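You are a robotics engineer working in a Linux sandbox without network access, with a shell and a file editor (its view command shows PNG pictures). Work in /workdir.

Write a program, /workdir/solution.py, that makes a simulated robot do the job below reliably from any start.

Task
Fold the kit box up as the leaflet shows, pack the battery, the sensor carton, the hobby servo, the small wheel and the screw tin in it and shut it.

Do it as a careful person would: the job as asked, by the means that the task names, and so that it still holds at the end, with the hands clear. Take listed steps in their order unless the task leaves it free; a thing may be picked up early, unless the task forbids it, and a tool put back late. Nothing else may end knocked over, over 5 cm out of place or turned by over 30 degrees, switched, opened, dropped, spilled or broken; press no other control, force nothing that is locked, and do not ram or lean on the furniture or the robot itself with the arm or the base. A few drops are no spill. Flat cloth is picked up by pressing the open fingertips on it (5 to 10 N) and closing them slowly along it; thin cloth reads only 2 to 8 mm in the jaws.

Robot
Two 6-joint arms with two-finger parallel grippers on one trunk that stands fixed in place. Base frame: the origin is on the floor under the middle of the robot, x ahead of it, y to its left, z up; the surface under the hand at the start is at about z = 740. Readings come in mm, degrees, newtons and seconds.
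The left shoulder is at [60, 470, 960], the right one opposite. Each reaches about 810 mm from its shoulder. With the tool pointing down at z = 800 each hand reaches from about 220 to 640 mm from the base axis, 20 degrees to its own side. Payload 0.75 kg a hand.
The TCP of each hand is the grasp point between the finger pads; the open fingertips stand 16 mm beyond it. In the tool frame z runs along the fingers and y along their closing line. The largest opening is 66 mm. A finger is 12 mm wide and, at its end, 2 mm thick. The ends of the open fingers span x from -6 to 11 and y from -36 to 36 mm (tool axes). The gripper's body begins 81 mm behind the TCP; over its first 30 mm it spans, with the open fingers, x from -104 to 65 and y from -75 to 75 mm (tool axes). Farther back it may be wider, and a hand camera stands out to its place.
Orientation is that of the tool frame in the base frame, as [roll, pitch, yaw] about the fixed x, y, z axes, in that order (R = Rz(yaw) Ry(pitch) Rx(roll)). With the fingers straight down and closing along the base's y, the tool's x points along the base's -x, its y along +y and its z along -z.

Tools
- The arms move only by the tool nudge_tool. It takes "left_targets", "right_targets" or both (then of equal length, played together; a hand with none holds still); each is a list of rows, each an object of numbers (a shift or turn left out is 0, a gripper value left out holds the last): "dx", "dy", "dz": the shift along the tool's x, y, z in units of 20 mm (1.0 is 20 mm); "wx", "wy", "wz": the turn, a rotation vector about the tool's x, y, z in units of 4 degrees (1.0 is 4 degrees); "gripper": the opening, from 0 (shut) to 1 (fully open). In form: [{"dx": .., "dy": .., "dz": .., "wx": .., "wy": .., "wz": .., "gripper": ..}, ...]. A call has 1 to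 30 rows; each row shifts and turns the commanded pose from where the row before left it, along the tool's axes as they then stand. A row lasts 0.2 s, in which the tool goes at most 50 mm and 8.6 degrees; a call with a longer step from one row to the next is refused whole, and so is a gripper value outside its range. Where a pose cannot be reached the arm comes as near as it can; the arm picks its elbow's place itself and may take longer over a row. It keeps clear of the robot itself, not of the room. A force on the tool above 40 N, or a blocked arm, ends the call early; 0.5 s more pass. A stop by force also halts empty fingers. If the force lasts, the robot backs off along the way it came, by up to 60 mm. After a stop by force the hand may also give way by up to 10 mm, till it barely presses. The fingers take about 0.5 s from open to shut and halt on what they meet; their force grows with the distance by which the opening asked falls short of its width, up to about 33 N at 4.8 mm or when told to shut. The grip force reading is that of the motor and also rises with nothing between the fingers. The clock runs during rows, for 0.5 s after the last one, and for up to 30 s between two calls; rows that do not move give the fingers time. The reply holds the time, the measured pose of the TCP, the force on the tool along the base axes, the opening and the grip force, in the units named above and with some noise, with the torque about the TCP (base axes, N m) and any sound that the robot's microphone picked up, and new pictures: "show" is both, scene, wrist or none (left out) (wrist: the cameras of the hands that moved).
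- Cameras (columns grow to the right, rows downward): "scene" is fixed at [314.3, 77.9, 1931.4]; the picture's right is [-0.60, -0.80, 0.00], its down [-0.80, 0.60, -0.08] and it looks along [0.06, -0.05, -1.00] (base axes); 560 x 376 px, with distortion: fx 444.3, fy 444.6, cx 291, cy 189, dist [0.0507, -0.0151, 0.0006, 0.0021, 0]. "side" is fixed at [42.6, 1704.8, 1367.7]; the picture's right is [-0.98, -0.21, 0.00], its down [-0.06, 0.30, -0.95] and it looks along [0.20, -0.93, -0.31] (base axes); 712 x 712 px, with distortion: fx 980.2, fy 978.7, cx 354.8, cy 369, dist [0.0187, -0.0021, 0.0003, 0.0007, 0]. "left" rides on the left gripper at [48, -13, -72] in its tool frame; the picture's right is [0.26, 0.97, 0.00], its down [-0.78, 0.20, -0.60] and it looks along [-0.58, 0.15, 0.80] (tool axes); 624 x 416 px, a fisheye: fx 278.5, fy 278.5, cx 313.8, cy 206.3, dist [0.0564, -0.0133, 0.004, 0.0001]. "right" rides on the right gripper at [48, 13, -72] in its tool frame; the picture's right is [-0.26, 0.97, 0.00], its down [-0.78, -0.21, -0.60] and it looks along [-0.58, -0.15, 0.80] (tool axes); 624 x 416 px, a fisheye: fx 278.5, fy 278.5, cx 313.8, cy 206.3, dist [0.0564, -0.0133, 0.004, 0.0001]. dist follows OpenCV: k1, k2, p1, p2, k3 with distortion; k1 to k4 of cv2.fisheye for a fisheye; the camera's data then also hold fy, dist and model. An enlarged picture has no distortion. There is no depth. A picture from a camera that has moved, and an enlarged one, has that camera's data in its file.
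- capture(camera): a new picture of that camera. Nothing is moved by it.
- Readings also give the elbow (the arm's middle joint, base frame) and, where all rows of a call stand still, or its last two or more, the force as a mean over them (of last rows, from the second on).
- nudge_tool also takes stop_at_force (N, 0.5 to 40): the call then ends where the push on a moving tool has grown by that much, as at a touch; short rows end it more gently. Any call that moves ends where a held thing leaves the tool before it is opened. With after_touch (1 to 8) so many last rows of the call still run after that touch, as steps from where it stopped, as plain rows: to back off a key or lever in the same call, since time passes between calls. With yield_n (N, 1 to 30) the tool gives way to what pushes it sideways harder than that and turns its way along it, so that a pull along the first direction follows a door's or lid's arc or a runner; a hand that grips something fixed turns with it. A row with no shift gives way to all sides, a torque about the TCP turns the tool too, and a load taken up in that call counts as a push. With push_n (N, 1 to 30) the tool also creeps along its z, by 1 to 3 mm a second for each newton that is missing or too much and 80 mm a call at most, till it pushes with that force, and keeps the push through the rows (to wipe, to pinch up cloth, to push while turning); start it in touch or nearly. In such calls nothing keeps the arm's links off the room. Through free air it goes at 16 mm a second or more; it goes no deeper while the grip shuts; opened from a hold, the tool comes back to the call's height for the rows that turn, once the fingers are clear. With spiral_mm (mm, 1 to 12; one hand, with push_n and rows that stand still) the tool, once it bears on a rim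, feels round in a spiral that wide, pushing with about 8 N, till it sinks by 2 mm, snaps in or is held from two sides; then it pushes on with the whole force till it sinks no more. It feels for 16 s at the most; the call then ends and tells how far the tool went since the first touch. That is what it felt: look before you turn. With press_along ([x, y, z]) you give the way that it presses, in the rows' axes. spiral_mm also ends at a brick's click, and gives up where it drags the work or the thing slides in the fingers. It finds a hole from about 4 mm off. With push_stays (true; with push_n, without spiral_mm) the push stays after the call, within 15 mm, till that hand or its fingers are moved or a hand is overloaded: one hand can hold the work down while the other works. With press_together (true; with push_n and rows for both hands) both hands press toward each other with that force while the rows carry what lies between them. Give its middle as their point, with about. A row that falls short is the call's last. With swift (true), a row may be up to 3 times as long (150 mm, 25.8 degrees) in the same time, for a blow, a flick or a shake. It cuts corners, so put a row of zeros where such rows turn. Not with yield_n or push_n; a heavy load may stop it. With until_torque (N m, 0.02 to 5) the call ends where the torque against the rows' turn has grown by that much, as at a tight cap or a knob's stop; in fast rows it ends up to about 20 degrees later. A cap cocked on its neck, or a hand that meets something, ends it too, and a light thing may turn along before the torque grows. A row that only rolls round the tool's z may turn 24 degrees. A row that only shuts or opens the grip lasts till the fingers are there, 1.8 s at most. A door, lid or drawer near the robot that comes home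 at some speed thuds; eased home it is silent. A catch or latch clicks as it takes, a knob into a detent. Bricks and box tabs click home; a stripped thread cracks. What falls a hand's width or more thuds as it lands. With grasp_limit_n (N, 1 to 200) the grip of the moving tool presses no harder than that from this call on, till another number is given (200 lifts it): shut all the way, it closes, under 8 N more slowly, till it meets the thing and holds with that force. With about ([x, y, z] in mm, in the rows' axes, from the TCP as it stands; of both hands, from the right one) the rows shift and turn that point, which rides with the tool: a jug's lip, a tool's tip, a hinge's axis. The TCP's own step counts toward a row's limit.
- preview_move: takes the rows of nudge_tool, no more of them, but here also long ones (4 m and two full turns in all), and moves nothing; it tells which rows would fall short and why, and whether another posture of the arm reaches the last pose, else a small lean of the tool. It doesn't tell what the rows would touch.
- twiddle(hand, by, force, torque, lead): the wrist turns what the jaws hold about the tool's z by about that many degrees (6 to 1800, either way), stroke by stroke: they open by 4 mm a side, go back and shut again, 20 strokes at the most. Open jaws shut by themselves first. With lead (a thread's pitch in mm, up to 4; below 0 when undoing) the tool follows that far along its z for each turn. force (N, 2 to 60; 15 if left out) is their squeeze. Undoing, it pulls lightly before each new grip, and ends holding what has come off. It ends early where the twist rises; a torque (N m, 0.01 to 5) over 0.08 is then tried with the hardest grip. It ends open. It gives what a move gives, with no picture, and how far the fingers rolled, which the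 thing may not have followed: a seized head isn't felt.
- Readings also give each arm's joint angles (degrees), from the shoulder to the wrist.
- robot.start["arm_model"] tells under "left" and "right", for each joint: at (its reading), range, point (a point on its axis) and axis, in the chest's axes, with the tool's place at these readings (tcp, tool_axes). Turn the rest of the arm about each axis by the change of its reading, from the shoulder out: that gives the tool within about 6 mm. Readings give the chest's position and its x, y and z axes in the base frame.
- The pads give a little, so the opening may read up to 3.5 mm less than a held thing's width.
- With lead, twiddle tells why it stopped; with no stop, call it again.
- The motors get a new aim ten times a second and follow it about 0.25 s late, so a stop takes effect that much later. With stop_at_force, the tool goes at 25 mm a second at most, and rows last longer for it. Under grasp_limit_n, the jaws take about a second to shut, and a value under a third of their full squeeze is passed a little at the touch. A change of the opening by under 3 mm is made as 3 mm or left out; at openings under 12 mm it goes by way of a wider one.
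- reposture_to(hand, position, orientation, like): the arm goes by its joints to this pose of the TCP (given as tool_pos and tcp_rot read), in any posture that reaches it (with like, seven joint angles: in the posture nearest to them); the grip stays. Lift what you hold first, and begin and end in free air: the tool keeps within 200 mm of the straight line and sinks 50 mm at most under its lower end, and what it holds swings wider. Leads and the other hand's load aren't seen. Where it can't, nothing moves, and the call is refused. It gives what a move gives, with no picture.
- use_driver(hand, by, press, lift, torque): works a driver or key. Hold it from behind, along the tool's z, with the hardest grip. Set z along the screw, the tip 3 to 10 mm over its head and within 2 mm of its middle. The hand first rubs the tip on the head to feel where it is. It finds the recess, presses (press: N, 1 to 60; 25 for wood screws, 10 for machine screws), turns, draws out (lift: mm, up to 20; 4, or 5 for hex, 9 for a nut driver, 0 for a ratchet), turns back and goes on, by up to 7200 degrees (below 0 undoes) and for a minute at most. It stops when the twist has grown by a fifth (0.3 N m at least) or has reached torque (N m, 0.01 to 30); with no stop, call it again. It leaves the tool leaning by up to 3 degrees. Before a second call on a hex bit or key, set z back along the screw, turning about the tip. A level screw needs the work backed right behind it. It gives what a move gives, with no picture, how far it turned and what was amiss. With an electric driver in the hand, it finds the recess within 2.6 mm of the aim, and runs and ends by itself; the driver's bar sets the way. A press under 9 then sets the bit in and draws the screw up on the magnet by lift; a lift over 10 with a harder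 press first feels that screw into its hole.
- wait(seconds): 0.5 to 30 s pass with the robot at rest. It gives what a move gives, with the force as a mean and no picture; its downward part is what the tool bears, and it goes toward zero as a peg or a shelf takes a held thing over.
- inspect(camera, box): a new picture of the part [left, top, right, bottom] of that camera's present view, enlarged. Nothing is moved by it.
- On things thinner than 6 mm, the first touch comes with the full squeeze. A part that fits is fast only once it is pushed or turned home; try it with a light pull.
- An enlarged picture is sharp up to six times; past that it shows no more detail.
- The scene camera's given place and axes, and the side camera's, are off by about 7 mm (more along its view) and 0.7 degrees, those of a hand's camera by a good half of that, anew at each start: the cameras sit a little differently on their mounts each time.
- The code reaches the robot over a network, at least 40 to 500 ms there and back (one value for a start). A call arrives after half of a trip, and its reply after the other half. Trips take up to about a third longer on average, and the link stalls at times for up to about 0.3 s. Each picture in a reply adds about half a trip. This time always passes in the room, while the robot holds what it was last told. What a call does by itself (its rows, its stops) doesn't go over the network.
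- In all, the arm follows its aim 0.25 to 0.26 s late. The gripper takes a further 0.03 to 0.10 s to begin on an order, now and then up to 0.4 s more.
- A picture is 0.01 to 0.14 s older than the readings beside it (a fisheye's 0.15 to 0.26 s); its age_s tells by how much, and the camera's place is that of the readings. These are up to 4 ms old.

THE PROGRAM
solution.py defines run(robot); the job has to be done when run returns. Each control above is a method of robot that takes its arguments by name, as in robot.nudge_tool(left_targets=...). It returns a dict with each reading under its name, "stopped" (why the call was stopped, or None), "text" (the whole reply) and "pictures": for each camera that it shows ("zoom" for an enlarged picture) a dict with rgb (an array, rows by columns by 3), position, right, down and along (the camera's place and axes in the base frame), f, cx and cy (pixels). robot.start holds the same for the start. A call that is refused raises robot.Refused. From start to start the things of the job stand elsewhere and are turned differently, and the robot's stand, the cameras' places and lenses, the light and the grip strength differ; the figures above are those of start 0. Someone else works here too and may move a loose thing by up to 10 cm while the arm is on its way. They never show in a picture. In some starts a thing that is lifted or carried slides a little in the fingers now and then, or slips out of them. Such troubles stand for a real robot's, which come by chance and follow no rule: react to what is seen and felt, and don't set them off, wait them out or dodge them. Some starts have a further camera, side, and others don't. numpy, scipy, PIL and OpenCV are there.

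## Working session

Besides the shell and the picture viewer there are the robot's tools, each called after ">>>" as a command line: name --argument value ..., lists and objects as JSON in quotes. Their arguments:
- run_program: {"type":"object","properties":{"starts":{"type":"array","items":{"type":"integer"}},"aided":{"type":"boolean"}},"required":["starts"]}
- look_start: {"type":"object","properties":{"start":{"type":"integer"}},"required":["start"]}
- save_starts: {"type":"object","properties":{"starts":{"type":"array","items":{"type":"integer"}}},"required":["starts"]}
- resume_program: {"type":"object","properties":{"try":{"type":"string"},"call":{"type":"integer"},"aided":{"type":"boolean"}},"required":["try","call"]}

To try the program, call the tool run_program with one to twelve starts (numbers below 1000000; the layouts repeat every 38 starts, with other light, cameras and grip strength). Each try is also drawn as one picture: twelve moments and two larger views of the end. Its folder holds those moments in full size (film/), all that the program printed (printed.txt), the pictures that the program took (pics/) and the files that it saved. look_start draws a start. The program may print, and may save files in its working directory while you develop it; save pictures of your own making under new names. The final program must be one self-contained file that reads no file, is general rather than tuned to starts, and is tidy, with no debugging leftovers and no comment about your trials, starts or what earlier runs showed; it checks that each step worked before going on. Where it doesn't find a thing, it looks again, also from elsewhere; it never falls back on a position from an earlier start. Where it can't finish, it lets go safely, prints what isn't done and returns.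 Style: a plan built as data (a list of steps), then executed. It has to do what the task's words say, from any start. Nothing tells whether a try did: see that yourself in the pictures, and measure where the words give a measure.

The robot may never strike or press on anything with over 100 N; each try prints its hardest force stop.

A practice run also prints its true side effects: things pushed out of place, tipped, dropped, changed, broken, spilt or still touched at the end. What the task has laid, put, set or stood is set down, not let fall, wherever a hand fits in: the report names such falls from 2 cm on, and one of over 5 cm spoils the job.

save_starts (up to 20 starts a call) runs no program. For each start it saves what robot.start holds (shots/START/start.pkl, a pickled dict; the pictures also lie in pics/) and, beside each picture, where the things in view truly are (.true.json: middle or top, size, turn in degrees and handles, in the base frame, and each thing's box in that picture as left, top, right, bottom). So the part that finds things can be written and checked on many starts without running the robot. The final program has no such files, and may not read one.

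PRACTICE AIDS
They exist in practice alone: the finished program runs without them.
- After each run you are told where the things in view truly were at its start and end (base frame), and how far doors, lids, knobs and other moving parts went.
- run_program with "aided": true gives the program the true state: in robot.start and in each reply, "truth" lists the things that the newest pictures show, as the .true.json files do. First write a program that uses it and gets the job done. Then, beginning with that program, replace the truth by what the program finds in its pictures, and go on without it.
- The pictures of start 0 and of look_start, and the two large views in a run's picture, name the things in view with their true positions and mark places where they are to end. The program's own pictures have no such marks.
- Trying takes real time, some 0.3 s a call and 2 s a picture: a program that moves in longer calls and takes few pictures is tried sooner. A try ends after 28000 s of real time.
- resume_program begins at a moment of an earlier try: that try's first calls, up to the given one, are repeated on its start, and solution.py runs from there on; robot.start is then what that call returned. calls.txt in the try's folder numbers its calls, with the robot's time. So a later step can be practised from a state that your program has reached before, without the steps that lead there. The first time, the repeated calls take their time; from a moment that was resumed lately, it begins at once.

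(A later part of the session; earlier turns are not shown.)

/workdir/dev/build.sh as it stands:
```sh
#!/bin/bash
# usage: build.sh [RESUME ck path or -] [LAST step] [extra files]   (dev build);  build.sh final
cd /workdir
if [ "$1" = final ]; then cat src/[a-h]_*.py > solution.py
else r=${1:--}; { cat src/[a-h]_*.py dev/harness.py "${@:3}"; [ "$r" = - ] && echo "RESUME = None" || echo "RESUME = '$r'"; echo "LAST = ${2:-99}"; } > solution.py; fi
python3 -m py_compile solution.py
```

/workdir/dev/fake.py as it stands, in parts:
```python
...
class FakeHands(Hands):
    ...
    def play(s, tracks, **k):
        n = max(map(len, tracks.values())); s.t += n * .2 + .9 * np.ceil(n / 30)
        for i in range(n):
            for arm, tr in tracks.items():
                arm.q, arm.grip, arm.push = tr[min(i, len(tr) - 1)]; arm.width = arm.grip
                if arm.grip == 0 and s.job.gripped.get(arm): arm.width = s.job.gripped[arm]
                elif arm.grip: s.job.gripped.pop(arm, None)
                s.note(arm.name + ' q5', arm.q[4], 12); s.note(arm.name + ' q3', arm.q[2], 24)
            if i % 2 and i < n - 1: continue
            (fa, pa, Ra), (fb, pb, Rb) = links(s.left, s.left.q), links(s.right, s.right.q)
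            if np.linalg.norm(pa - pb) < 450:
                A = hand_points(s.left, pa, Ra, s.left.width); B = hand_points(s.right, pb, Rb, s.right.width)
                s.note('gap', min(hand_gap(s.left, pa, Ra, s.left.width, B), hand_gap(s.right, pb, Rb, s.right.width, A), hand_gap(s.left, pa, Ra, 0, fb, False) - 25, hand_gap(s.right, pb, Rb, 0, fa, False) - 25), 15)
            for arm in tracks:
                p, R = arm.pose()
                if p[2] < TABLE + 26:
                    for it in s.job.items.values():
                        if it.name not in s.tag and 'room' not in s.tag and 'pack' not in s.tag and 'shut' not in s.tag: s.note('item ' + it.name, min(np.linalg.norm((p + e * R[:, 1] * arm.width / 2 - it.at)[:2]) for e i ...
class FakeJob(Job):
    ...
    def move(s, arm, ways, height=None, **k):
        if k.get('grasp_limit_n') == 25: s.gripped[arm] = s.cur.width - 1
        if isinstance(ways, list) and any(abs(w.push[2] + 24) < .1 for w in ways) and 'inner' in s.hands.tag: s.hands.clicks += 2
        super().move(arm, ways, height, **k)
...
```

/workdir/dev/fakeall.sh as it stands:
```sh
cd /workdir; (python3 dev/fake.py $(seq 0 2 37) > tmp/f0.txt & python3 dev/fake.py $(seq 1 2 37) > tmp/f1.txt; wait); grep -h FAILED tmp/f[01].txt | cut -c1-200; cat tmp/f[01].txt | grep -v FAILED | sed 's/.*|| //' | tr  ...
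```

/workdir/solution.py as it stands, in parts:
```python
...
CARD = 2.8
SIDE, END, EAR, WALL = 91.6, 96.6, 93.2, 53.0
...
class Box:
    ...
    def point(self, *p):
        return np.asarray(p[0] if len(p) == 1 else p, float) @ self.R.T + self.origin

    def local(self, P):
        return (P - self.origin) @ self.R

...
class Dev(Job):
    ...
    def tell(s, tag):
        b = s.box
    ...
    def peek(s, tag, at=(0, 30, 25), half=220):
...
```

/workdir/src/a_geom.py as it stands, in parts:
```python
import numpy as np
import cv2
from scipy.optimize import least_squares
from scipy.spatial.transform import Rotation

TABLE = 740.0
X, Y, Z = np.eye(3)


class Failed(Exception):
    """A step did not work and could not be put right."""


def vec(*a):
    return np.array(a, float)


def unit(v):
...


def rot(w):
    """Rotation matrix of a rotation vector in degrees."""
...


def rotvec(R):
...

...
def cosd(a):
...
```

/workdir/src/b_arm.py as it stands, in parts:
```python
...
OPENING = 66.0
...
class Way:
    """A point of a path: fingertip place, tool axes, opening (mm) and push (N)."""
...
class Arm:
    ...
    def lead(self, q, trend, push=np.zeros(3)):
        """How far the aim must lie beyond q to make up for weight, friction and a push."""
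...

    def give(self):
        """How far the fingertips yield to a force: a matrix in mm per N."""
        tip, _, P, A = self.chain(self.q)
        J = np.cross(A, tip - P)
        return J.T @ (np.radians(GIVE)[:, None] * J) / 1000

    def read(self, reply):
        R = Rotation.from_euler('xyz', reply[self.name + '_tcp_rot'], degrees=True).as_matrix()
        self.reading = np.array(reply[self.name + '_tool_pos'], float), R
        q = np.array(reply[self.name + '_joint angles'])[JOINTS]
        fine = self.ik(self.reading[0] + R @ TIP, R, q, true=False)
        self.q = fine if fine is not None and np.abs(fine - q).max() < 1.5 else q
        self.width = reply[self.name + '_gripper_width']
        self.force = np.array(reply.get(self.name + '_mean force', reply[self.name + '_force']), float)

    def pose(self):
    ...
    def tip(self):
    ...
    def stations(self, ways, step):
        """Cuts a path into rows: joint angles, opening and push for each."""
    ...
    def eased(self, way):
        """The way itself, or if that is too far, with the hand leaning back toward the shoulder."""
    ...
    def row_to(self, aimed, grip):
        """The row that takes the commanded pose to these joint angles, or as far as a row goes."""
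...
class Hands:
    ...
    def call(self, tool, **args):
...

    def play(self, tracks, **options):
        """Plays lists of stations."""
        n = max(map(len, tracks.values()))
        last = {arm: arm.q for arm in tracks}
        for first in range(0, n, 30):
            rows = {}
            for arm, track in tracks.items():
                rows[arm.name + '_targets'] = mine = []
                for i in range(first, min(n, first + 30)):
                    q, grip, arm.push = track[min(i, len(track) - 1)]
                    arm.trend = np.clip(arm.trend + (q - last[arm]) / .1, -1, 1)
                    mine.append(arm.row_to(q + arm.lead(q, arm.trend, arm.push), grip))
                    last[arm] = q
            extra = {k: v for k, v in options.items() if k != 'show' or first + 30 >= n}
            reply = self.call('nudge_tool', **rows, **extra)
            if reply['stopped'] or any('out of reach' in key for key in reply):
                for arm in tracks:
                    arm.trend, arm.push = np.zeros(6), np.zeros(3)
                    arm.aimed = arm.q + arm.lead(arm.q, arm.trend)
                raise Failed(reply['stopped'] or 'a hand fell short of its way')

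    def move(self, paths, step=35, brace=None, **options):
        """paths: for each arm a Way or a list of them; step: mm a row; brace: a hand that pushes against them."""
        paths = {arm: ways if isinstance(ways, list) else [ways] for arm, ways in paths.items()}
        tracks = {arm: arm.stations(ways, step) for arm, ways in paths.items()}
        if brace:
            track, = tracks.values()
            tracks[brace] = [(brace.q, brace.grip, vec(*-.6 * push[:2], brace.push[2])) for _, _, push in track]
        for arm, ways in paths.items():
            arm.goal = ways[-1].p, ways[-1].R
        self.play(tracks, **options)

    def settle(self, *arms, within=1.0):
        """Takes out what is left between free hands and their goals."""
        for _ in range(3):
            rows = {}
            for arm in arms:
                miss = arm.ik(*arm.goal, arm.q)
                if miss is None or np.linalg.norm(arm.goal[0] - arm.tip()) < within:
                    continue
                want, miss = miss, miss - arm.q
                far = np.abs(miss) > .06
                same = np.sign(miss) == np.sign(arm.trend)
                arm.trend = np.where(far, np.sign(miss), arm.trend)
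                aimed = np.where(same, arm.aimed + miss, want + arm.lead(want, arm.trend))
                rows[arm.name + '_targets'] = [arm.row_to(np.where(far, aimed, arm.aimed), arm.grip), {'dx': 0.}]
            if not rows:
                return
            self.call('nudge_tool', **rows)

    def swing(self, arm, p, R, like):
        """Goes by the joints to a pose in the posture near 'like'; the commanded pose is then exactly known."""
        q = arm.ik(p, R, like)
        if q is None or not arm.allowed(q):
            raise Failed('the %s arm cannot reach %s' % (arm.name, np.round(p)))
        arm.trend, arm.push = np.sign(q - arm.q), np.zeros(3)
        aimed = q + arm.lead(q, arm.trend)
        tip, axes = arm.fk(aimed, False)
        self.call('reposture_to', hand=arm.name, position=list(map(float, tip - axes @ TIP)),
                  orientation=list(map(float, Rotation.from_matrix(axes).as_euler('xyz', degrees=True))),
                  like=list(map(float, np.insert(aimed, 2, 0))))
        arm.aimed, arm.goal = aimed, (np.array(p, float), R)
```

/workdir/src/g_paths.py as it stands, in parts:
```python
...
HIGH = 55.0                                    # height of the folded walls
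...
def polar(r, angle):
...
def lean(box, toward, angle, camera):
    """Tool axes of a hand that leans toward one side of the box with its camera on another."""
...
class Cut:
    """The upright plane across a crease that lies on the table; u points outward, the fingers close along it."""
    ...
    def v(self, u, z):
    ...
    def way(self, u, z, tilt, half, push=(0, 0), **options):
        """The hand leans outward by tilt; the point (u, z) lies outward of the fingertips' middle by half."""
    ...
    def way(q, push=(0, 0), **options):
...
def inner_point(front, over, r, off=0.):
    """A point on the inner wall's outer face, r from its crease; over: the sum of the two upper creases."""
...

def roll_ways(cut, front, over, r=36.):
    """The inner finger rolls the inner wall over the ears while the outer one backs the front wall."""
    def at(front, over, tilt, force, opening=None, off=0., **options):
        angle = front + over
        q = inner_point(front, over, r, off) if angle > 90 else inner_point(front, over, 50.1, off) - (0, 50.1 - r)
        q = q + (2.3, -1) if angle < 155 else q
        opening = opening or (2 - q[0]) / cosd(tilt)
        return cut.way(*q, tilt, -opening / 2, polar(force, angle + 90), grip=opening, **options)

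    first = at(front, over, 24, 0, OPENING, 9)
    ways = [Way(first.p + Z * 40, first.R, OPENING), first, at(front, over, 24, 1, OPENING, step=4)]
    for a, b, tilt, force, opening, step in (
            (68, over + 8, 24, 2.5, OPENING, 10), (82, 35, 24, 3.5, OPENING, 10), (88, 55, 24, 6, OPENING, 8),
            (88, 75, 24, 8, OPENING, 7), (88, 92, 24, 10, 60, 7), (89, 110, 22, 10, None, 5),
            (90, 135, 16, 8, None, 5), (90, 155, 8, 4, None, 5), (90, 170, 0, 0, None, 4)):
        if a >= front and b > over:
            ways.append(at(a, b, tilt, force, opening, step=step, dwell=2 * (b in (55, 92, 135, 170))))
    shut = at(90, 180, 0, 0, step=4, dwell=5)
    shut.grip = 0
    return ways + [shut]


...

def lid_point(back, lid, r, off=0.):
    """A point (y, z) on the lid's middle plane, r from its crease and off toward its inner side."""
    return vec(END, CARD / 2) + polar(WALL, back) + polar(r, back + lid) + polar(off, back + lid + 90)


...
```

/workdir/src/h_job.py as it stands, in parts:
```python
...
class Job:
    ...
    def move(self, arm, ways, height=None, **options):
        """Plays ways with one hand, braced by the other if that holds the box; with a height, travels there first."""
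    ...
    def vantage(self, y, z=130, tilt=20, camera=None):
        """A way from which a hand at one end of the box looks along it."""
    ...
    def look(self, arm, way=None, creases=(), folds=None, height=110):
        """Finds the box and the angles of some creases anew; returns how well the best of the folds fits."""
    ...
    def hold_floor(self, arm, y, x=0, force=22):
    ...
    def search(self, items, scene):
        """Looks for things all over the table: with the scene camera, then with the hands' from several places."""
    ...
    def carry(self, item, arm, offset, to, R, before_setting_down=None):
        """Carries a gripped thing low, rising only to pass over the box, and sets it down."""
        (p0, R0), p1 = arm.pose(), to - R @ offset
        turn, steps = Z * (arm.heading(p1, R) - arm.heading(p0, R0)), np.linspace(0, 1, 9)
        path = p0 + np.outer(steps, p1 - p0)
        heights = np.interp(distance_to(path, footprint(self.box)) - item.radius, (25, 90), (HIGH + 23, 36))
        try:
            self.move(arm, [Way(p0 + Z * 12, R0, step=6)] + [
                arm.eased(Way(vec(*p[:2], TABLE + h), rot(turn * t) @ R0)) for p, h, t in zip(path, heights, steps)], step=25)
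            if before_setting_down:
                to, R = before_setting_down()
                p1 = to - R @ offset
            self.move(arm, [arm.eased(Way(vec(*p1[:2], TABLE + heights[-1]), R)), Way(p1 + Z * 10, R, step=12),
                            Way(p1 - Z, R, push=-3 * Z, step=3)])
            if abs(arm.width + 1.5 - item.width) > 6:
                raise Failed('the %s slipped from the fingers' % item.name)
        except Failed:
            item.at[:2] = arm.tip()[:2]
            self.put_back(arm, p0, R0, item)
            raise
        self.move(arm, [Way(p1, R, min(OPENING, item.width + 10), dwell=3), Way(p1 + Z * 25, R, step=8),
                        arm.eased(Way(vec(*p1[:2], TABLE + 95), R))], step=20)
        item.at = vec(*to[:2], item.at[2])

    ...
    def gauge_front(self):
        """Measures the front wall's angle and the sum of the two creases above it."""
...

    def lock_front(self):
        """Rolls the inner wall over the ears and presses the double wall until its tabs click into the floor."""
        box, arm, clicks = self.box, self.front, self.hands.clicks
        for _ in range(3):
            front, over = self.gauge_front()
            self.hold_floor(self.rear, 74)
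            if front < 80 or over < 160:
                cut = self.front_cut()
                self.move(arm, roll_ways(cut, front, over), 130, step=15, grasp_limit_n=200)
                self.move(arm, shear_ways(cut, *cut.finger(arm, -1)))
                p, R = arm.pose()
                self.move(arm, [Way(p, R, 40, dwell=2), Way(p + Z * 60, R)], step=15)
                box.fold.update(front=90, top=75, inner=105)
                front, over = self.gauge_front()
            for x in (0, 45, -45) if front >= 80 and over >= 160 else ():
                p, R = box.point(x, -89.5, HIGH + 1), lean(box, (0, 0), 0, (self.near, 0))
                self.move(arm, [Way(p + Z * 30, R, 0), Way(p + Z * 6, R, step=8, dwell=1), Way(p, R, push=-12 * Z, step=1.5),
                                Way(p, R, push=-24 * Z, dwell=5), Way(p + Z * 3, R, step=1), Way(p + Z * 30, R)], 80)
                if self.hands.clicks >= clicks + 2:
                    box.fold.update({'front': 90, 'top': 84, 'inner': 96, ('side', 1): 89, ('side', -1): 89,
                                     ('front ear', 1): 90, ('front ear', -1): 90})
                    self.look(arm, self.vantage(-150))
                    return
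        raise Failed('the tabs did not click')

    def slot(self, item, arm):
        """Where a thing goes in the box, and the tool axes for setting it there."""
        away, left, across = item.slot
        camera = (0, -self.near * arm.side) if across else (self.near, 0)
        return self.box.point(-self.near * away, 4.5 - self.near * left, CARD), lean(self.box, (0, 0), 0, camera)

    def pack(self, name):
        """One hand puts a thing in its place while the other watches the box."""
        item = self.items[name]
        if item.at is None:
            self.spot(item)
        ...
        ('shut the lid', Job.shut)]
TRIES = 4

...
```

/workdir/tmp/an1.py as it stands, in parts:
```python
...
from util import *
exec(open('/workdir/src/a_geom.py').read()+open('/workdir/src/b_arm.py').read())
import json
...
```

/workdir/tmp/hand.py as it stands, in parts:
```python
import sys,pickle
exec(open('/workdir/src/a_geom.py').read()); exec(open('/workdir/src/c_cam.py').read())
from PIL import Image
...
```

>>> resume_program --try "055_start0" --call 69 --aided true

```text
start 0: the program ran to its end; ended at 261 s after 11 calls; force stops 0; side effects: none; picture: runs/062_start0/film.png
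truly, at the start (base frame, mm): kit box middle [410.0, 48.0, 741.0], turned 179.0 degrees; battery middle [540.0, 304.0, 749.0], turned 128.0 degrees; kit box inside top [410.0, 46.0, 743.0], turned 179.0 degrees; sensor carton middle [483.0, 406.0, 750.0], turned -41.0 degrees; hobby servo middle [301.0, 436.0, 750.0], turned 20.0 degrees; small wheel middle [341.0, -412.0, 750.0], turned 125.0 degrees; screw tin middle [435.0, -381.0, 750.0], turned 57.0 degrees; kit box right back ear middle [289.0, -72.0, 741.0], turned to 0.0 degrees (shut 90.0, open 0.0); kit box back wall middle [407.0, -76.0, 741.0], turned to -0.0 degrees (shut 90.0, open 0.0); kit box right lid wing middle [296.0, -194.0, 741.0], turned to 0.0 degrees (shut 90.0, open 0.0); kit box lid middle [404.0, -194.0, 741.0], turned to 0.0 degrees (shut 90.0, open 0.0); kit box right side middle [292.0, 51.0, 741.0], turned to 0.0 degrees (shut 90.0, open 0.0); kit box wall top middle [414.0, 201.0, 741.0], turned to -0.0 degrees (shut 90.0, open 0.0); kit box front wall middle [413.0, 171.0, 741.0], turned to -0.0 degrees (shut 90.0, open 0.0); kit box inner wall middle [415.0, 230.0, 741.0], turned to -0.0 degrees (shut 90.0, open 0.0); kit box right front ear middle [295.0, 173.0, 741.0], turned to -0.0 degrees (shut 90.0, open 0.0)
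truly, at the end (base frame, mm): kit box middle [406.0, 58.0, 742.0], turned -179.0 degrees; battery middle [540.0, 304.0, 749.0], turned 128.0 degrees; kit box inside top [406.0, 57.0, 743.0], turned -179.0 degrees; sensor carton middle [483.0, 406.0, 750.0], turned -41.0 degrees; hobby servo middle [301.0, 436.0, 750.0], turned 20.0 degrees; small wheel middle [341.0, -412.0, 750.0], turned 125.0 degrees; screw tin middle [435.0, -381.0, 750.0], turned 57.0 degrees; kit box inner wall middle [404.0, 171.0, 806.0], turned to 70.7 degrees (shut 90.0, open 0.0); kit box wall top middle [404.0, 190.0, 786.0], turned to 17.6 degrees (shut 90.0, open 0.0); kit box front wall middle [404.0, 172.0, 762.0], turned to 51.2 degrees (shut 90.0, open 0.0); kit box left front ear middle [466.0, 153.0, 767.0], turned to 88.3 degrees (shut 90.0, open 0.0); kit box right front ear middle [343.0, 151.0, 767.0], turned to 88.9 degrees (shut 90.0, open 0.0); kit box back wall middle [408.0, -65.0, 742.0], turned to -0.0 degrees (shut 90.0, open 0.0); kit box right back ear middle [299.0, -59.0, 769.0], turned to -39.3 degrees (shut 90.0, open 0.0); kit box left back ear middle [519.0, -55.0, 768.0], turned to -42.8 degrees (shut 90.0, open 0.0); kit box left side middle [497.0, 60.0, 768.0], turned to 91.3 degrees (shut 90.0, open 0.0)
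truly, parts that move: kit box right back ear turns from 90 (shut) to 0 (open) degrees: 0 at the start, -72 to 0.1 on the way, -39.3 at the end; kit box back wall turns from 90 (shut) to 0 (open) degrees: -0 at the start, -0 to 0.3 on the way, -0 at the end; kit box right lid wing turns from 90 (shut) to 0 (open) degrees: 0 at the start, 0 to 0 on the way, 0 at the end; kit box lid turns from 90 (shut) to 0 (open) degrees: 0 at the start, -0.3 to 0 on the way, -0.3 at the end; kit box right side turns from 90 (shut) to 0 (open) degrees: 0 at the start, 0 to 159 on the way, 91.9 at the end; kit box wall top turns from 90 (shut) to 0 (open) degrees: -0 at the start, -0.1 to 33.9 on the way, 17.6 at the end; kit box front wall turns from 90 (shut) to 0 (open) degrees: -0 at the start, -0.2 to 90.5 on the way, 51.2 at the end; kit box inner wall turns from 90 (shut) to 0 (open) degrees: -0 at the start, -0 to 125.2 on the way, 70.7 at the end
Trouble trying to fold down the inner wall: stopped in row 7 (left hand): the held thing left the tool; the commanded pose is now the measured one
```

>>> resume_program --try "056_start5" --call 82 --aided true

```text
start 5: the program ran to its end; ended at 359 s after 18 calls; force stops 0; side effects: none; picture: runs/063_start5/film.png
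truly, at the start (base frame, mm): kit box middle [346.0, 77.0, 741.0], turned 158.0 degrees; battery middle [372.0, 367.0, 749.0], turned -161.0 degrees; kit box inside top [345.0, 75.0, 743.0], turned 158.0 degrees; sensor carton middle [466.0, 323.0, 750.0], turned -7.0 degrees; hobby servo middle [284.0, 376.0, 750.0], turned 99.0 degrees; small wheel middle [291.0, -413.0, 750.0], turned -26.0 degrees; screw tin middle [449.0, -484.0, 750.0], turned 152.0 degrees; kit box wall top middle [402.0, 219.0, 741.0], turned to -0.0 degrees (shut 90.0, open 0.0); kit box inner wall middle [413.0, 247.0, 741.0], turned to -0.0 degrees (shut 90.0, open 0.0); kit box front wall middle [391.0, 192.0, 741.0], turned to -0.0 degrees (shut 90.0, open 0.0); kit box right front ear middle [281.0, 234.0, 741.0], turned to -0.0 degrees (shut 90.0, open 0.0); kit box back wall middle [301.0, -38.0, 741.0], turned to -0.0 degrees (shut 90.0, open 0.0); kit box left front ear middle [501.0, 148.0, 741.0], turned to -0.0 degrees (shut 90.0, open 0.0); kit box left back ear middle [411.0, -80.0, 741.0], turned to 0.0 degrees (shut 90.0, open 0.0); kit box lid middle [257.0, -148.0, 741.0], turned to 0.0 degrees (shut 90.0, open 0.0); kit box left lid wing middle [357.0, -190.0, 741.0], turned to 0.0 degrees (shut 90.0, open 0.0)
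truly, at the end (base frame, mm): kit box middle [374.0, 56.0, 741.0], turned -179.0 degrees; battery middle [372.0, 367.0, 749.0], turned -161.0 degrees; kit box inside top [374.0, 54.0, 743.0], turned -179.0 degrees; sensor carton middle [466.0, 323.0, 750.0], turned -7.0 degrees; hobby servo middle [284.0, 376.0, 750.0], turned 99.0 degrees; small wheel middle [291.0, -413.0, 750.0], turned -26.0 degrees; screw tin middle [449.0, -484.0, 750.0], turned 152.0 degrees; kit box inner wall middle [372.0, 161.0, 800.0], turned to 73.0 degrees (shut 90.0, open 0.0); kit box wall top middle [371.0, 185.0, 787.0], turned to 33.3 degrees (shut 90.0, open 0.0); kit box front wall middle [372.0, 169.0, 763.0], turned to 52.0 degrees (shut 90.0, open 0.0); kit box left front ear middle [435.0, 151.0, 769.0], turned to 88.0 degrees (shut 90.0, open 0.0); kit box right front ear middle [311.0, 148.0, 767.0], turned to 89.6 degrees (shut 90.0, open 0.0); kit box back wall middle [377.0, -68.0, 742.0], turned to 0.1 degrees (shut 90.0, open 0.0); kit box left back ear middle [488.0, -57.0, 768.0], turned to -42.1 degrees (shut 90.0, open 0.0); kit box right back ear middle [267.0, -62.0, 769.0], turned to -40.7 degrees (shut 90.0, open 0.0); kit box left side middle [466.0, 58.0, 768.0], turned to 88.7 degrees (shut 90.0, open 0.0)
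truly, parts that move: kit box wall top turns from 90 (shut) to 0 (open) degrees: -0 at the start, -0 to 60.2 on the way, 33.3 at the end; kit box inner wall turns from 90 (shut) to 0 (open) degrees: -0 at the start, -0 to 127.7 on the way, 73 at the end; kit box front wall turns from 90 (shut) to 0 (open) degrees: -0 at the start, -0.1 to 90.6 on the way, 52 at the end; kit box right front ear turns from 90 (shut) to 0 (open) degrees: -0 at the start, -73.6 to 154.1 on the way, 89.6 at the end; kit box back wall turns from 90 (shut) to 0 (open) degrees: -0 at the start, -0 to 0.9 on the way, 0.1 at the end; kit box left front ear turns from 90 (shut) to 0 (open) degrees: -0 at the start, -75.9 to 151.3 on the way, 88 at the end; kit box left back ear turns from 90 (shut) to 0 (open) degrees: 0 at the start, -75.9 to 0.3 on the way, -42.1 at the end; kit box lid turns from 90 (shut) to 0 (open) degrees: 0 at the start, -0.4 to 0 on the way, -0.4 at the end
```

>>> resume_program --try "056_start16" --call 87 --aided true

```text
start 16: the program ran to its end; ended at 337 s after 24 calls; force stops 0; side effects: none; picture: runs/064_start16/film.png
truly, at the start (base frame, mm): kit box middle [474.0, -54.0, 741.0], turned 4.0 degrees; battery middle [458.0, 367.0, 749.0], turned 6.0 degrees; kit box inside top [474.0, -53.0, 743.0], turned 4.0 degrees; sensor carton middle [593.0, 356.0, 750.0], turned -173.0 degrees; hobby servo middle [351.0, 405.0, 750.0], turned -38.0 degrees; small wheel middle [423.0, -364.0, 750.0], turned -20.0 degrees; screw tin middle [615.0, -302.0, 750.0], turned -137.0 degrees; kit box left lid wing middle [348.0, 182.0, 741.0], turned to 0.0 degrees (shut 90.0, open 0.0); kit box lid middle [456.0, 186.0, 741.0],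 turned to 0.0 degrees (shut 90.0, open 0.0); kit box lid flap middle [447.0, 299.0, 741.0], turned to 0.0 degrees (shut 90.0, open 0.0); kit box left side middle [356.0, -63.0, 741.0], turned to 0.0 degrees (shut 90.0, open 0.0); kit box left back ear middle [347.0, 59.0, 741.0], turned to 0.0 degrees (shut 90.0, open 0.0); kit box left front ear middle [366.0, -186.0, 741.0], turned to -0.0 degrees (shut 90.0, open 0.0); kit box back wall middle [465.0, 69.0, 741.0], turned to -0.0 degrees (shut 90.0, open 0.0); kit box right lid wing middle [563.0, 198.0, 741.0], turned to 0.0 degrees (shut 90.0, open 0.0); kit box front wall middle [484.0, -177.0, 741.0], turned to -0.0 degrees (shut 90.0, open 0.0)
truly, at the end (base frame, mm): kit box middle [415.0, -53.0, 741.0], turned -2.0 degrees; battery middle [460.0, 443.0, 749.0], turned 6.0 degrees; kit box inside top [415.0, -51.0, 743.0], turned -2.0 degrees; sensor carton middle [593.0, 356.0, 750.0], turned -173.0 degrees; hobby servo middle [351.0, 405.0, 750.0], turned -38.0 degrees; small wheel middle [423.0, -364.0, 750.0], turned -20.0 degrees; screw tin middle [615.0, -302.0, 750.0], turned -137.0 degrees; kit box wall top middle [412.0, -146.0, 794.0], turned to 94.8 degrees (shut 90.0, open 0.0); kit box front wall middle [412.0, -150.0, 768.0], turned to 89.5 degrees (shut 90.0, open 0.0); kit box inner wall middle [412.0, -142.0, 768.0], turned to 84.4 degrees (shut 90.0, open 0.0); kit box right front ear middle [474.0, -148.0, 768.0], turned to 89.6 degrees (shut 90.0, open 0.0); kit box left front ear middle [350.0, -144.0, 767.0], turned to 89.6 degrees (shut 90.0, open 0.0); kit box back wall middle [420.0, 70.0, 742.0], turned to 0.2 degrees (shut 90.0, open 0.0); kit box right back ear middle [531.0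, 58.0, 768.0], turned to -42.4 degrees (shut 90.0, open 0.0); kit box left back ear middle [310.0, 67.0, 768.0], turned to -39.6 degrees (shut 90.0, open 0.0); kit box right side middle [507.0, -56.0, 768.0], turned to 90.0 degrees (shut 90.0, open 0.0)
truly, parts that move: kit box left lid wing turns from 90 (shut) to 0 (open) degrees: 0 at the start, 0 to 0.1 on the way, 0.1 at the end; kit box lid turns from 90 (shut) to 0 (open) degrees: 0 at the start, -0.3 to 0 on the way, -0.3 at the end; kit box lid flap turns from 90 (shut) to 0 (open) degrees: 0 at the start, 0 to 0.2 on the way, 0.2 at the end; kit box left side turns from 90 (shut) to 0 (open) degrees: 0 at the start, 0 to 159.1 on the way, 91.4 at the end; kit box left back ear turns from 90 (shut) to 0 (open) degrees: 0 at the start, -72.5 to 0.1 on the way, -39.6 at the end; kit box left front ear turns from 90 (shut) to 0 (open) degrees: -0 at the start, -72.6 to 155.8 on the way, 89.6 at the end; kit box back wall turns from 90 (shut) to 0 (open) degrees: -0 at the start, -0 to 0.3 on the way, 0.2 at the end; kit box right lid wing turns from 90 (shut) to 0 (open) degrees: 0 at the start, 0 to 0.1 on the way, 0.1 at the end
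```

```bash
cd /workdir; for r in $(ls runs | tail -3); do echo $r; grep -v miss runs/$r/out.txt | cut -c1-200; done
```

```text
062_start0
69 == 9 fold down the inner wall t=240
70  look l [407.3  47.1 180. ] err [ 0.3 -2.9 -1. ] share 0.89/2 s46 front=45(45) inner=14(16) | front=45 top=1 inner=16 Rs=92 Rbe=-39 Ls=87 Lfe=86 Lbe=-43
71 55 in [-31.9  85.2] out [27.7 58.6] w 65.3 F [3.7 3.7] G 0.1
72   peek 55 front=90 top=14 inner=37 Rs=92 Rfe=90 Rbe=-39 Lfe=90 Lbe=-43
73 92 in [-42.2  55.2] out [13.2 30.9] w 60.5 F [1.6 4.9] G 0.6
74   peek 92 front=90 top=28 inner=72 Rs=92 Rfe=90 Rbe=-39 Lfe=90 Lbe=-43
75 135 in [-27.   23.2] out [11.8 12.5] w 40.2 F [0.1 3.4] G 1.2
76   peek 135 front=90 top=27 inner=125 Rs=92 Rfe=90 Rbe=-39 Lfe=90 Lbe=-43
77 TROUBLE stopped in row 7 (left hand): the held thing left the tool; the commanded pose is now the measured one ['lock_front', 'move', 'move', 'move', 'play']
77    at l [ -1 -85  18] F[-2  1  1] w27 | r [ 2 73  5] F[1 2 6] w0
78   peek trouble front=90 top=33 inner=124 Rs=92 Rfe=90 Rbe=-39 Lfe=90 Lbe=-43
80 GAVE UP fold down the inner wall
063_start5
82 == 9 fold down the inner wall t=319
83  look l [374.   58.7 181.2] err [-0.   2.7  0.2] share 0.85/2 s35 front=46(45) inner=12(15) | front=45 top=1 inner=15 Rs=92 Rbe=-41 Ls=87 Lfe=89 Lbe=-42
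84 55 in [-31.3  88. ] out [27.8 61.9] w 64.6 F [3.9 3.2] G 0.0
85   peek 55 front=90 top=14 inner=35 Rs=92 Rfe=90 Rbe=-41 Lfe=90 Lbe=-42
86 92 in [-42.8  58. ] out [12.3 34.2] w 60.0 F [0.4 4.8] G 0.5
87   peek 92 front=90 top=26 inner=70 Rs=92 Rfe=90 Rbe=-41 Lfe=90 Lbe=-42
88 135 in [-28.6  27.1] out [10.8 16.3] w 40.8 F [-0.1  3.4] G 0.8
89   peek 135 front=89 top=27 inner=120 Rfe=90 Rbe=-41 Ls=88 Lfe=90 Lbe=-42
90 170 in [-18.6  19.8] out [-0.2 19.7] w 18.4 F [1.1 1.8] G 5.9
91   peek 170 front=90 top=36 inner=128 Rfe=90 Rbe=-41 Ls=88 Lfe=90 Lbe=-42
92 shut in [-8.7 17.5] out [-0.7 17.5] w 8.0 F [-1.7  5.6] G 27.1
93   peek shut front=90 top=57 inner=122 Rfe=90 Rbe=-41 Ls=89 Lfe=90 Lbe=-42
94 shear in [-8.6 16. ] out [ 6.5 20.9] w 15.8 F [3.7 5.5] G 27.2
95   peek shear front=90 top=60 inner=119 back=1 Rfe=90 Rbe=-41 Ls=89 Lfe=90 Lbe=-42
96 free in [-20.5  75. ] out [17.3 87.3] w 39.8 F [-0.5 -1.5] G 0.0
97   peek free front=52 top=33 inner=73 Rfe=90 Rbe=-41 Ls=89 Lfe=88 Lbe=-42
98   peek trouble front=52 top=33 inner=73 Rfe=90 Rbe=-41 Ls=89 Lfe=88 Lbe=-42
100 DONE t=359
064_start16
87 == 9 fold down the inner wall t=296
88  look r [411.7 -54.9  -2.3] err [-3.3 -1.9 -0.3] share 0.86/2 s39 front=45(46) inner=14(15) | front=46 top=3 inner=15 Rs=87 Rfe=86 Rbe=-42 Ls=92 Lbe=-40
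89 55 in [-31.7  84.1] out [27.8 57.9] w 65.0 F [4.3 3.6] G 0.1
90   peek 55 front=90 top=18 inner=35 Rfe=90 Rbe=-42 Ls=92 Lfe=91 Lbe=-40
91 92 in [-42.8  54.9] out [12.6 30.8] w 60.4 F [0.6 4.7] G 1.0
92   peek 92 front=90 top=58 inner=38 Rfe=90 Rbe=-42 Ls=92 Lfe=91 Lbe=-40
93 135 in [-29.8  23.3] out [ 9.7 12.4] w 41.0 F [-0.4  3.9] G 1.1
94   peek 135 front=88 top=92 inner=54 Rfe=90 Rbe=-42 Ls=91 Lfe=90 Lbe=-40
95 170 in [-20.7  17.7] out [ 0.8 17.5] w 21.5 F [3.1 4.4] G 27.9
96   peek 170 front=89 top=96 inner=64 Rfe=90 Rbe=-42 Ls=91 Lfe=90 Lbe=-40
97 shut in [-19.3  17.7] out [ 0.6 17.4] w 19.9 F [-0.6 12.1] G 30.5
98   peek shut front=89 top=90 inner=72 Rfe=90 Rbe=-42 Ls=91 Lfe=90 Lbe=-40
99 rock in [-10.8  20.1] out [-0.2 18.3] w 10.8 F [ 1.6 -1.6] G 30.1
100   peek rock front=90 top=69 inner=109 Rfe=90 Rbe=-42 Ls=91 Lfe=90 Lbe=-40
101 !! {'heard': 'click, click'}
101 shear in [-8.  14.6] out [ 7.1 19.4] w 15.8 F [6.5 6.6] G 33.4
102   peek shear front=90 top=80 inner=100 Rfe=90 Rbe=-42 Ls=91 Lfe=90 Lbe=-40
103 free in [-20.9  70. ] out [16.9 82.1] w 39.7 F [-0.3 -1.2] G 0.0
104   peek free front=90 top=80 inner=99 Rfe=90 Rbe=-42 Ls=91 Lfe=90 Lbe=-40
105 press in [-6.6 54.9] out [-6.6 54.9] w 0.0 F [-0.9 24.2] G 26.0
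106   peek press front=90 top=95 inner=84 Rfe=90 Rbe=-42 Ls=91 Lfe=90 Lbe=-40
107 end in [-7.5 85.3] out [-7.5 85.3] w 0.0 F [-0.4 -1.9] G 26.3
108   peek end front=90 top=95 inner=84 Rfe=90 Rbe=-42 Ls=91 Lfe=90 Lbe=-40
109   peek trouble front=90 top=95 inner=84 Rfe=90 Rbe=-42 Ls=91 Lfe=90 Lbe=-40
111 DONE t=336
```

```bash
cd /workdir && python3 - <<'E'
p='src/g_paths.py'; s=open(p).read()
a=s.index('def roll_ways'); b=s.index('def lid_point')
s=s[:a]+'''def roll_ways(cut, front, over, r=38.):
    """The inner finger rolls the inner wall over the ears while the outer one backs the front wall."""
    def at(front, over, tilt, force, opening=None, off=0., **options):
        angle = front + over
        q = inner_point(front, over, r, off) if angle > 90 else inner_point(front, over, 50.1, off) - (0, 50.1 - r)
        q = q + (2.3, -1) if angle < 155 else q
        opening = opening or (2 - q[0]) / cosd(tilt)
        return cut.way(*q, tilt, -opening / 2, polar(force, angle + 90), grip=opening, **options)

    def behind(front, force=0, off=0., **options):
        q = polar(38, front) + polar(CARD / 2 + off, front - 90) + (0, CARD / 2)
        return cut.way(*q, 45, OPENING / 2, polar(force, front + 90), grip=OPENING, **options)

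    if over < 55:
        first = at(front, over, 24, 0, OPENING, 9)
        ways = [Way(first.p + Z * 40, first.R, OPENING), first, at(front, over, 24, 1, OPENING, step=4)]
        ways += [at(a, b, 24, force, opening, step=step, dwell=2 * (b in (55, 92))) for a, b, force, opening, step in (
            (68, over + 8, 2.5, OPENING, 10), (82, 35, 3.5, OPENING, 10), (88, 55, 6, OPENING, 8),
            (88, 75, 8, OPENING, 7), (88, 92, 10, 60, 7), (89, 110, 10, None, 5)) if a >= front and b > over]
    else:
        first = behind(front, 0, 6, step=10)
        ways = [Way(first.p + cut.v(45, 45), first.R, OPENING), first, behind(65, 3, step=5), behind(78, 5, step=5),
                behind(88, 6, step=5, dwell=2), at(89, 92, 30, 3, step=7), at(89, 110, 22, 5, step=5)]
    return ways + [at(90, 135, 16, 8, step=5, dwell=2), at(90, 155, 8, 4, step=5), at(90, 170, 0, 0, step=4, dwell=1)]


def clamp_way(cut, tilt, z, lift=0):
    """The fingers shut on the double wall; leaning outward, they draw the inner wall up."""
    return cut.way(-3.3, z, tilt, 0, (0, lift), grip=0, step=4, dwell=5)


'''+s[b:]
open(p,'w').write(s)

p='src/h_job.py'; s=open(p).read()
a=s.index('    def lock_front'); b=s.index('    def slot(')
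s=s[:a]+'''    def lock_front(self):
        """Rolls the inner wall over the ears and clamps it; the other hand presses until the tabs click home."""
        box, arm, other, clicks = self.box, self.front, self.rear, self.hands.clicks
        front, over = self.gauge_front()
        if front < 80:
            self.hold_floor(other, 74)
            cut = Cut(box, (-self.near * 45, -END), (0, -1), (self.near, 0))
            box.fold.update(front=52, top=35, inner=65)
            self.move(arm, roll_ways(cut, front, over) + [clamp_way(cut, -4, 16)], 130, step=15, grasp_limit_n=200)
            for tilt in (10, 16):
                if arm.width > 11.5:
                    z = arm.tip()[2] - TABLE
                    self.move(arm, [clamp_way(cut, tilt, z + 1, 4), clamp_way(cut, -4, z - 1)])
            if arm.width > 11.5:
                raise Failed('the inner wall does not go down')
        y = box.local(arm.tip())[1] + 3 if front < 80 else -90.4
        for shift in (0, -3, 3):
            p = box.point(self.near * 75, y + shift, HIGH + 2)
            R = other.eased(Way(p + Z * 25, lean(box, (0, 1), 22, (0, -1)))).R
            self.move(other, [Way(p + Z * 25, R, 0), Way(p + Z * 8, R, step=8, dwell=1),
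                              Way(p, R, push=box.R @ vec(0, -2, -14), step=1.5),
                              Way(p - Z, R, push=box.R @ vec(0, -3, -27), step=.5, dwell=5)], 80)
            self.move(other, [Way(p + Z * 3, R, step=1), Way(p + Z * 25, R, step=10)])
            if self.hands.clicks >= clicks + 2:
                break
        p, R = arm.pose()
        self.move(other, self.vantage(100, 130, 20, (0, -1)))
        self.move(arm, [Way(p, R, 45, dwell=2), Way(p + Z * 70, R)], step=15)
        if self.hands.clicks < clicks + 2:
            raise Failed('the tabs did not click')
        box.fold.update({'front': 90, 'top': 88, 'inner': 92, ('side', 1): 89, ('side', -1): 89,
                         ('front ear', 1): 90, ('front ear', -1): 90})
        self.look(arm, self.vantage(-150))

'''+s[b:]
s=s.replace("""arm.eased(Way(vec(*p[:2], TABLE + h), rot(turn * t) @ R0)) for p, h, t in zip(path, heights, steps)], step=25)""",
"""arm.eased(Way(vec(*p[:2], TABLE + h), rot(turn * t) @ R0)) for p, h, t in zip(path, heights, steps)],
                step=25, laden=True)""")
s=s.replace("""Way(p1 - Z, R, push=-3 * Z, step=3)])
            if abs""","""Way(p1 - Z, R, push=-3 * Z, step=3)], laden=True)
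            if abs""")
open(p,'w').write(s)

p='src/b_arm.py'; s=open(p).read()
a=s.index('    def play('); b=s.index('    def move(self, paths')
s=s[:a]+'''    def play(self, tracks, laden=False, **options):
        """Plays lists of stations. Card that slips from the fingers ends a call, but not the path."""
        n, first = max(map(len, tracks.values())), 0
        while first < n:
            rows = {}
            for arm, track in tracks.items():
                rows[arm.name + '_targets'], last = [], arm.q if not first else track[min(first, len(track)) - 1][0]
                for i in range(first, min(n, first + 30)):
                    q, grip, arm.push = track[min(i, len(track) - 1)]
                    arm.trend, last = np.clip(arm.trend + (q - last) / .1, -1, 1), q
                    rows[arm.name + '_targets'].append(arm.row_to(q + arm.lead(q, arm.trend, arm.push), grip))
            extra = {k: v for k, v in options.items() if k != 'show' or first + 30 >= n}
            reply = self.call('nudge_tool', **rows, **extra)
            stop = reply['stopped'] or any('out of reach' in key for key in reply) and 'a hand fell short of its way'
            if stop:
                for arm in tracks:
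                    arm.trend, arm.push = np.zeros(6), np.zeros(3)
                    arm.aimed = arm.q + arm.lead(arm.q, arm.trend)
                slip = re.search(r'row (\\d+).*left the tool', stop)
                if laden or not slip:
                    raise Failed(stop)
            first += max(1, int(slip[1]) - 1) if stop else 30

'''+s[b:]
a=s.index('    def settle('); b=s.index('    def swing(')
s=s[:a]+s[b:]
a=s.index('    def give('); b=s.index('    def read(')
s=s[:a]+s[b:]
open(p,'w').write(s)
p='src/a_geom.py'; s=open(p).read()
s=s.replace("import numpy as np\nimport cv2\n","import re\n\nimport cv2\nimport numpy as np\n"); open(p,'w').write(s)
p='dev/fake.py'; s=open(p).read()
s=s.replace("abs(w.push[2] + 24) < .1","abs(w.push[2] + 27) < .1").replace("if k.get('grasp_limit_n') == 25: s.gripped[arm] = s.cur.width - 1","if k.get('grasp_limit_n') == 25: s.gripped[arm] = s.cur.width - 1\n        if k.get('grasp_limit_n') == 200: s.gripped[arm] = 8")
s=s.replace("elif arm.grip: s.job.gripped.pop(arm, None)","elif arm.grip and i == n - 1: s.job.gripped.pop(arm, None)")
open(p,'w').write(s)
E
cat > dev/x2.py <<'E'
PEEK = ((0, -90, 40), 130)
_mv = Dev.move
def mv(s, arm, ways, height=None, **k):
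    _mv(s, arm, ways, height, **k)
    if height and (k.get('grasp_limit_n') or abs(arm.push[2] + 27) < .1): s.peek('m', *PEEK)
    elif not height: s.tell('now')
Dev.move = mv
E
python3 dev/fake.py 0 5 16 36 29; dev/build.sh 055_start0/ck_69.pkl,056_start5/ck_82.pkl,056_start16/ck_87.pkl 10 dev/x2.py && sed -i 's/^TRIES = 4/TRIES = 2/' solution.py
```

```text
0 693s x 408 edge 220 || fold up the far side: gap 13; fold down the inner wall: gap 11; fold up the far wing: gap 1
5 709s x 372 edge 180 || fold up the far side: gap 13; fold in the near front ear: left q5 11; fold down the inner wall: gap 9; fold up the far wing: gap 1
16 731s x 410 edge 270; battery [458 367]->[460 400] || fold up the far side: gap 13; fold down the inner wall: gap 11; fold up the far wing: gap 1
36 736s x 389 edge 200; battery [519 293]->[540 340] || fold up the far side: gap 13; fold down the inner wall: gap 9; fold up the far wing: gap 1
29 746s x 410 edge 290; tin [ 313 -299]->[ 320 -380]; servo [730 236]->[580 290] || fold up the far side: gap 13; fold down the inner wall: gap 11; fold up the far wing: gap 1; pack the hobby servo: left q5 -9
```

>>> resume_program --try "055_start0" --call 69 --aided true

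```text
start 0: the program ran to its end; ended at 283 s after 20 calls; force stops 0; side effects: none; picture: runs/065_start0/film.png
truly, at the start (base frame, mm): kit box middle [410.0, 48.0, 741.0], turned 179.0 degrees; battery middle [540.0, 304.0, 749.0], turned 128.0 degrees; kit box inside top [410.0, 46.0, 743.0], turned 179.0 degrees; sensor carton middle [483.0, 406.0, 750.0], turned -41.0 degrees; hobby servo middle [301.0, 436.0, 750.0], turned 20.0 degrees; small wheel middle [341.0, -412.0, 750.0], turned 125.0 degrees; screw tin middle [435.0, -381.0, 750.0], turned 57.0 degrees; kit box right back ear middle [289.0, -72.0, 741.0], turned to 0.0 degrees (shut 90.0, open 0.0); kit box back wall middle [407.0, -76.0, 741.0], turned to -0.0 degrees (shut 90.0, open 0.0); kit box right lid wing middle [296.0, -194.0, 741.0], turned to 0.0 degrees (shut 90.0, open 0.0); kit box lid middle [404.0, -194.0, 741.0], turned to 0.0 degrees (shut 90.0, open 0.0); kit box right side middle [292.0, 51.0, 741.0], turned to 0.0 degrees (shut 90.0, open 0.0); kit box wall top middle [414.0, 201.0, 741.0], turned to -0.0 degrees (shut 90.0, open 0.0); kit box front wall middle [413.0, 171.0, 741.0], turned to -0.0 degrees (shut 90.0, open 0.0); kit box inner wall middle [415.0, 230.0, 741.0], turned to -0.0 degrees (shut 90.0, open 0.0); kit box right front ear middle [295.0, 173.0, 741.0], turned to -0.0 degrees (shut 90.0, open 0.0)
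truly, at the end (base frame, mm): kit box middle [407.0, 50.0, 741.0], turned -180.0 degrees; battery middle [540.0, 304.0, 749.0], turned 128.0 degrees; kit box inside top [407.0, 49.0, 743.0], turned -180.0 degrees; sensor carton middle [483.0, 406.0, 750.0], turned -41.0 degrees; hobby servo middle [301.0, 436.0, 750.0], turned 20.0 degrees; small wheel middle [341.0, -412.0, 750.0], turned 125.0 degrees; screw tin middle [435.0, -381.0, 750.0], turned 57.0 degrees; kit box wall top middle [406.0, 144.0, 795.0], turned to 81.4 degrees (shut 90.0, open 0.0); kit box front wall middle [406.0, 147.0, 768.0], turned to 89.5 degrees (shut 90.0, open 0.0); kit box inner wall middle [406.0, 140.0, 769.0], turned to 97.7 degrees (shut 90.0, open 0.0); kit box back wall middle [408.0, -73.0, 742.0], turned to 0.0 degrees (shut 90.0, open 0.0); kit box right front ear middle [344.0, 143.0, 767.0], turned to 89.6 degrees (shut 90.0, open 0.0); kit box left front ear middle [468.0, 144.0, 768.0], turned to 89.6 degrees (shut 90.0, open 0.0); kit box right back ear middle [298.0, -67.0, 768.0], turned to -39.3 degrees (shut 90.0, open 0.0); kit box left back ear middle [519.0, -64.0, 768.0], turned to -42.9 degrees (shut 90.0, open 0.0); kit box left side middle [498.0, 51.0, 768.0], turned to 90.0 degrees (shut 90.0, open 0.0)
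truly, parts that move: kit box right back ear turns from 90 (shut) to 0 (open) degrees: 0 at the start, -39.3 to 0 on the way, -39.3 at the end; kit box back wall turns from 90 (shut) to 0 (open) degrees: -0 at the start, -0 to 0.2 on the way, 0 at the end; kit box right lid wing turns from 90 (shut) to 0 (open) degrees: 0 at the start, 0 to 0 on the way, 0 at the end; kit box lid turns from 90 (shut) to 0 (open) degrees: 0 at the start, 0 to 0 on the way, 0 at the end; kit box right side turns from 90 (shut) to 0 (open) degrees: 0 at the start, 0 to 91.9 on the way, 91.4 at the end; kit box wall top turns from 90 (shut) to 0 (open) degrees: -0 at the start, -0 to 95.9 on the way, 81.4 at the end; kit box front wall turns from 90 (shut) to 0 (open) degrees: -0 at the start, -0 to 90.5 on the way, 89.5 at the end; kit box inner wall turns from 90 (shut) to 0 (open) degrees: -0 at the start, -0 to 99.7 on the way, 97.7 at the end
```

>>> resume_program --try "056_start5" --call 82 --aided true

```text
start 5: the program ran to its end; ended at 371 s after 20 calls; force stops 0; side effects: none; picture: runs/066_start5/film.png
truly, at the start (base frame, mm): kit box middle [346.0, 77.0, 741.0], turned 158.0 degrees; battery middle [372.0, 367.0, 749.0], turned -161.0 degrees; kit box inside top [345.0, 75.0, 743.0], turned 158.0 degrees; sensor carton middle [466.0, 323.0, 750.0], turned -7.0 degrees; hobby servo middle [284.0, 376.0, 750.0], turned 99.0 degrees; small wheel middle [291.0, -413.0, 750.0], turned -26.0 degrees; screw tin middle [449.0, -484.0, 750.0], turned 152.0 degrees; kit box wall top middle [402.0, 219.0, 741.0], turned to -0.0 degrees (shut 90.0, open 0.0); kit box inner wall middle [413.0, 247.0, 741.0], turned to -0.0 degrees (shut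 90.0, open 0.0); kit box front wall middle [391.0, 192.0, 741.0], turned to -0.0 degrees (shut 90.0, open 0.0); kit box right front ear middle [281.0, 234.0, 741.0], turned to -0.0 degrees (shut 90.0, open 0.0); kit box back wall middle [301.0, -38.0, 741.0], turned to -0.0 degrees (shut 90.0, open 0.0); kit box left front ear middle [501.0, 148.0, 741.0], turned to -0.0 degrees (shut 90.0, open 0.0); kit box left back ear middle [411.0, -80.0, 741.0], turned to 0.0 degrees (shut 90.0, open 0.0); kit box lid middle [257.0, -148.0, 741.0], turned to 0.0 degrees (shut 90.0, open 0.0); kit box left lid wing middle [357.0, -190.0, 741.0], turned to 0.0 degrees (shut 90.0, open 0.0)
truly, at the end (base frame, mm): kit box middle [376.0, 56.0, 741.0], turned -179.0 degrees; battery middle [372.0, 367.0, 749.0], turned -161.0 degrees; kit box inside top [376.0, 55.0, 743.0], turned -179.0 degrees; sensor carton middle [466.0, 323.0, 750.0], turned -7.0 degrees; hobby servo middle [284.0, 376.0, 750.0], turned 99.0 degrees; small wheel middle [291.0, -413.0, 750.0], turned -26.0 degrees; screw tin middle [449.0, -484.0, 750.0], turned 152.0 degrees; kit box wall top middle [374.0, 150.0, 795.0], turned to 81.7 degrees (shut 90.0, open 0.0); kit box front wall middle [374.0, 153.0, 768.0], turned to 89.5 degrees (shut 90.0, open 0.0); kit box inner wall middle [374.0, 146.0, 769.0], turned to 97.4 degrees (shut 90.0, open 0.0); kit box back wall middle [378.0, -67.0, 741.0], turned to 0.0 degrees (shut 90.0, open 0.0); kit box right front ear middle [312.0, 149.0, 767.0], turned to 89.6 degrees (shut 90.0, open 0.0); kit box left front ear middle [436.0, 151.0, 768.0], turned to 89.6 degrees (shut 90.0, open 0.0); kit box left back ear middle [489.0, -56.0, 768.0], turned to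 -42.1 degrees (shut 90.0, open 0.0); kit box right back ear middle [268.0, -61.0, 768.0], turned to -40.7 degrees (shut 90.0, open 0.0); kit box left side middle [467.0, 58.0, 768.0], turned to 90.0 degrees (shut 90.0, open 0.0)
truly, parts that move: kit box wall top turns from 90 (shut) to 0 (open) degrees: -0 at the start, -0 to 96.4 on the way, 81.7 at the end; kit box inner wall turns from 90 (shut) to 0 (open) degrees: -0 at the start, -0 to 100 on the way, 97.4 at the end; kit box front wall turns from 90 (shut) to 0 (open) degrees: -0 at the start, -0 to 90.5 on the way, 89.5 at the end; kit box right front ear turns from 90 (shut) to 0 (open) degrees: -0 at the start, -0 to 90.1 on the way, 89.6 at the end; kit box back wall turns from 90 (shut) to 0 (open) degrees: -0 at the start, -0 to 0.5 on the way, 0 at the end; kit box left front ear turns from 90 (shut) to 0 (open) degrees: -0 at the start, -0 to 90.1 on the way, 89.6 at the end; kit box left back ear turns from 90 (shut) to 0 (open) degrees: 0 at the start, -42.1 to 0 on the way, -42.1 at the end; kit box lid turns from 90 (shut) to 0 (open) degrees: 0 at the start, 0 to 0 on the way, 0 at the end
```

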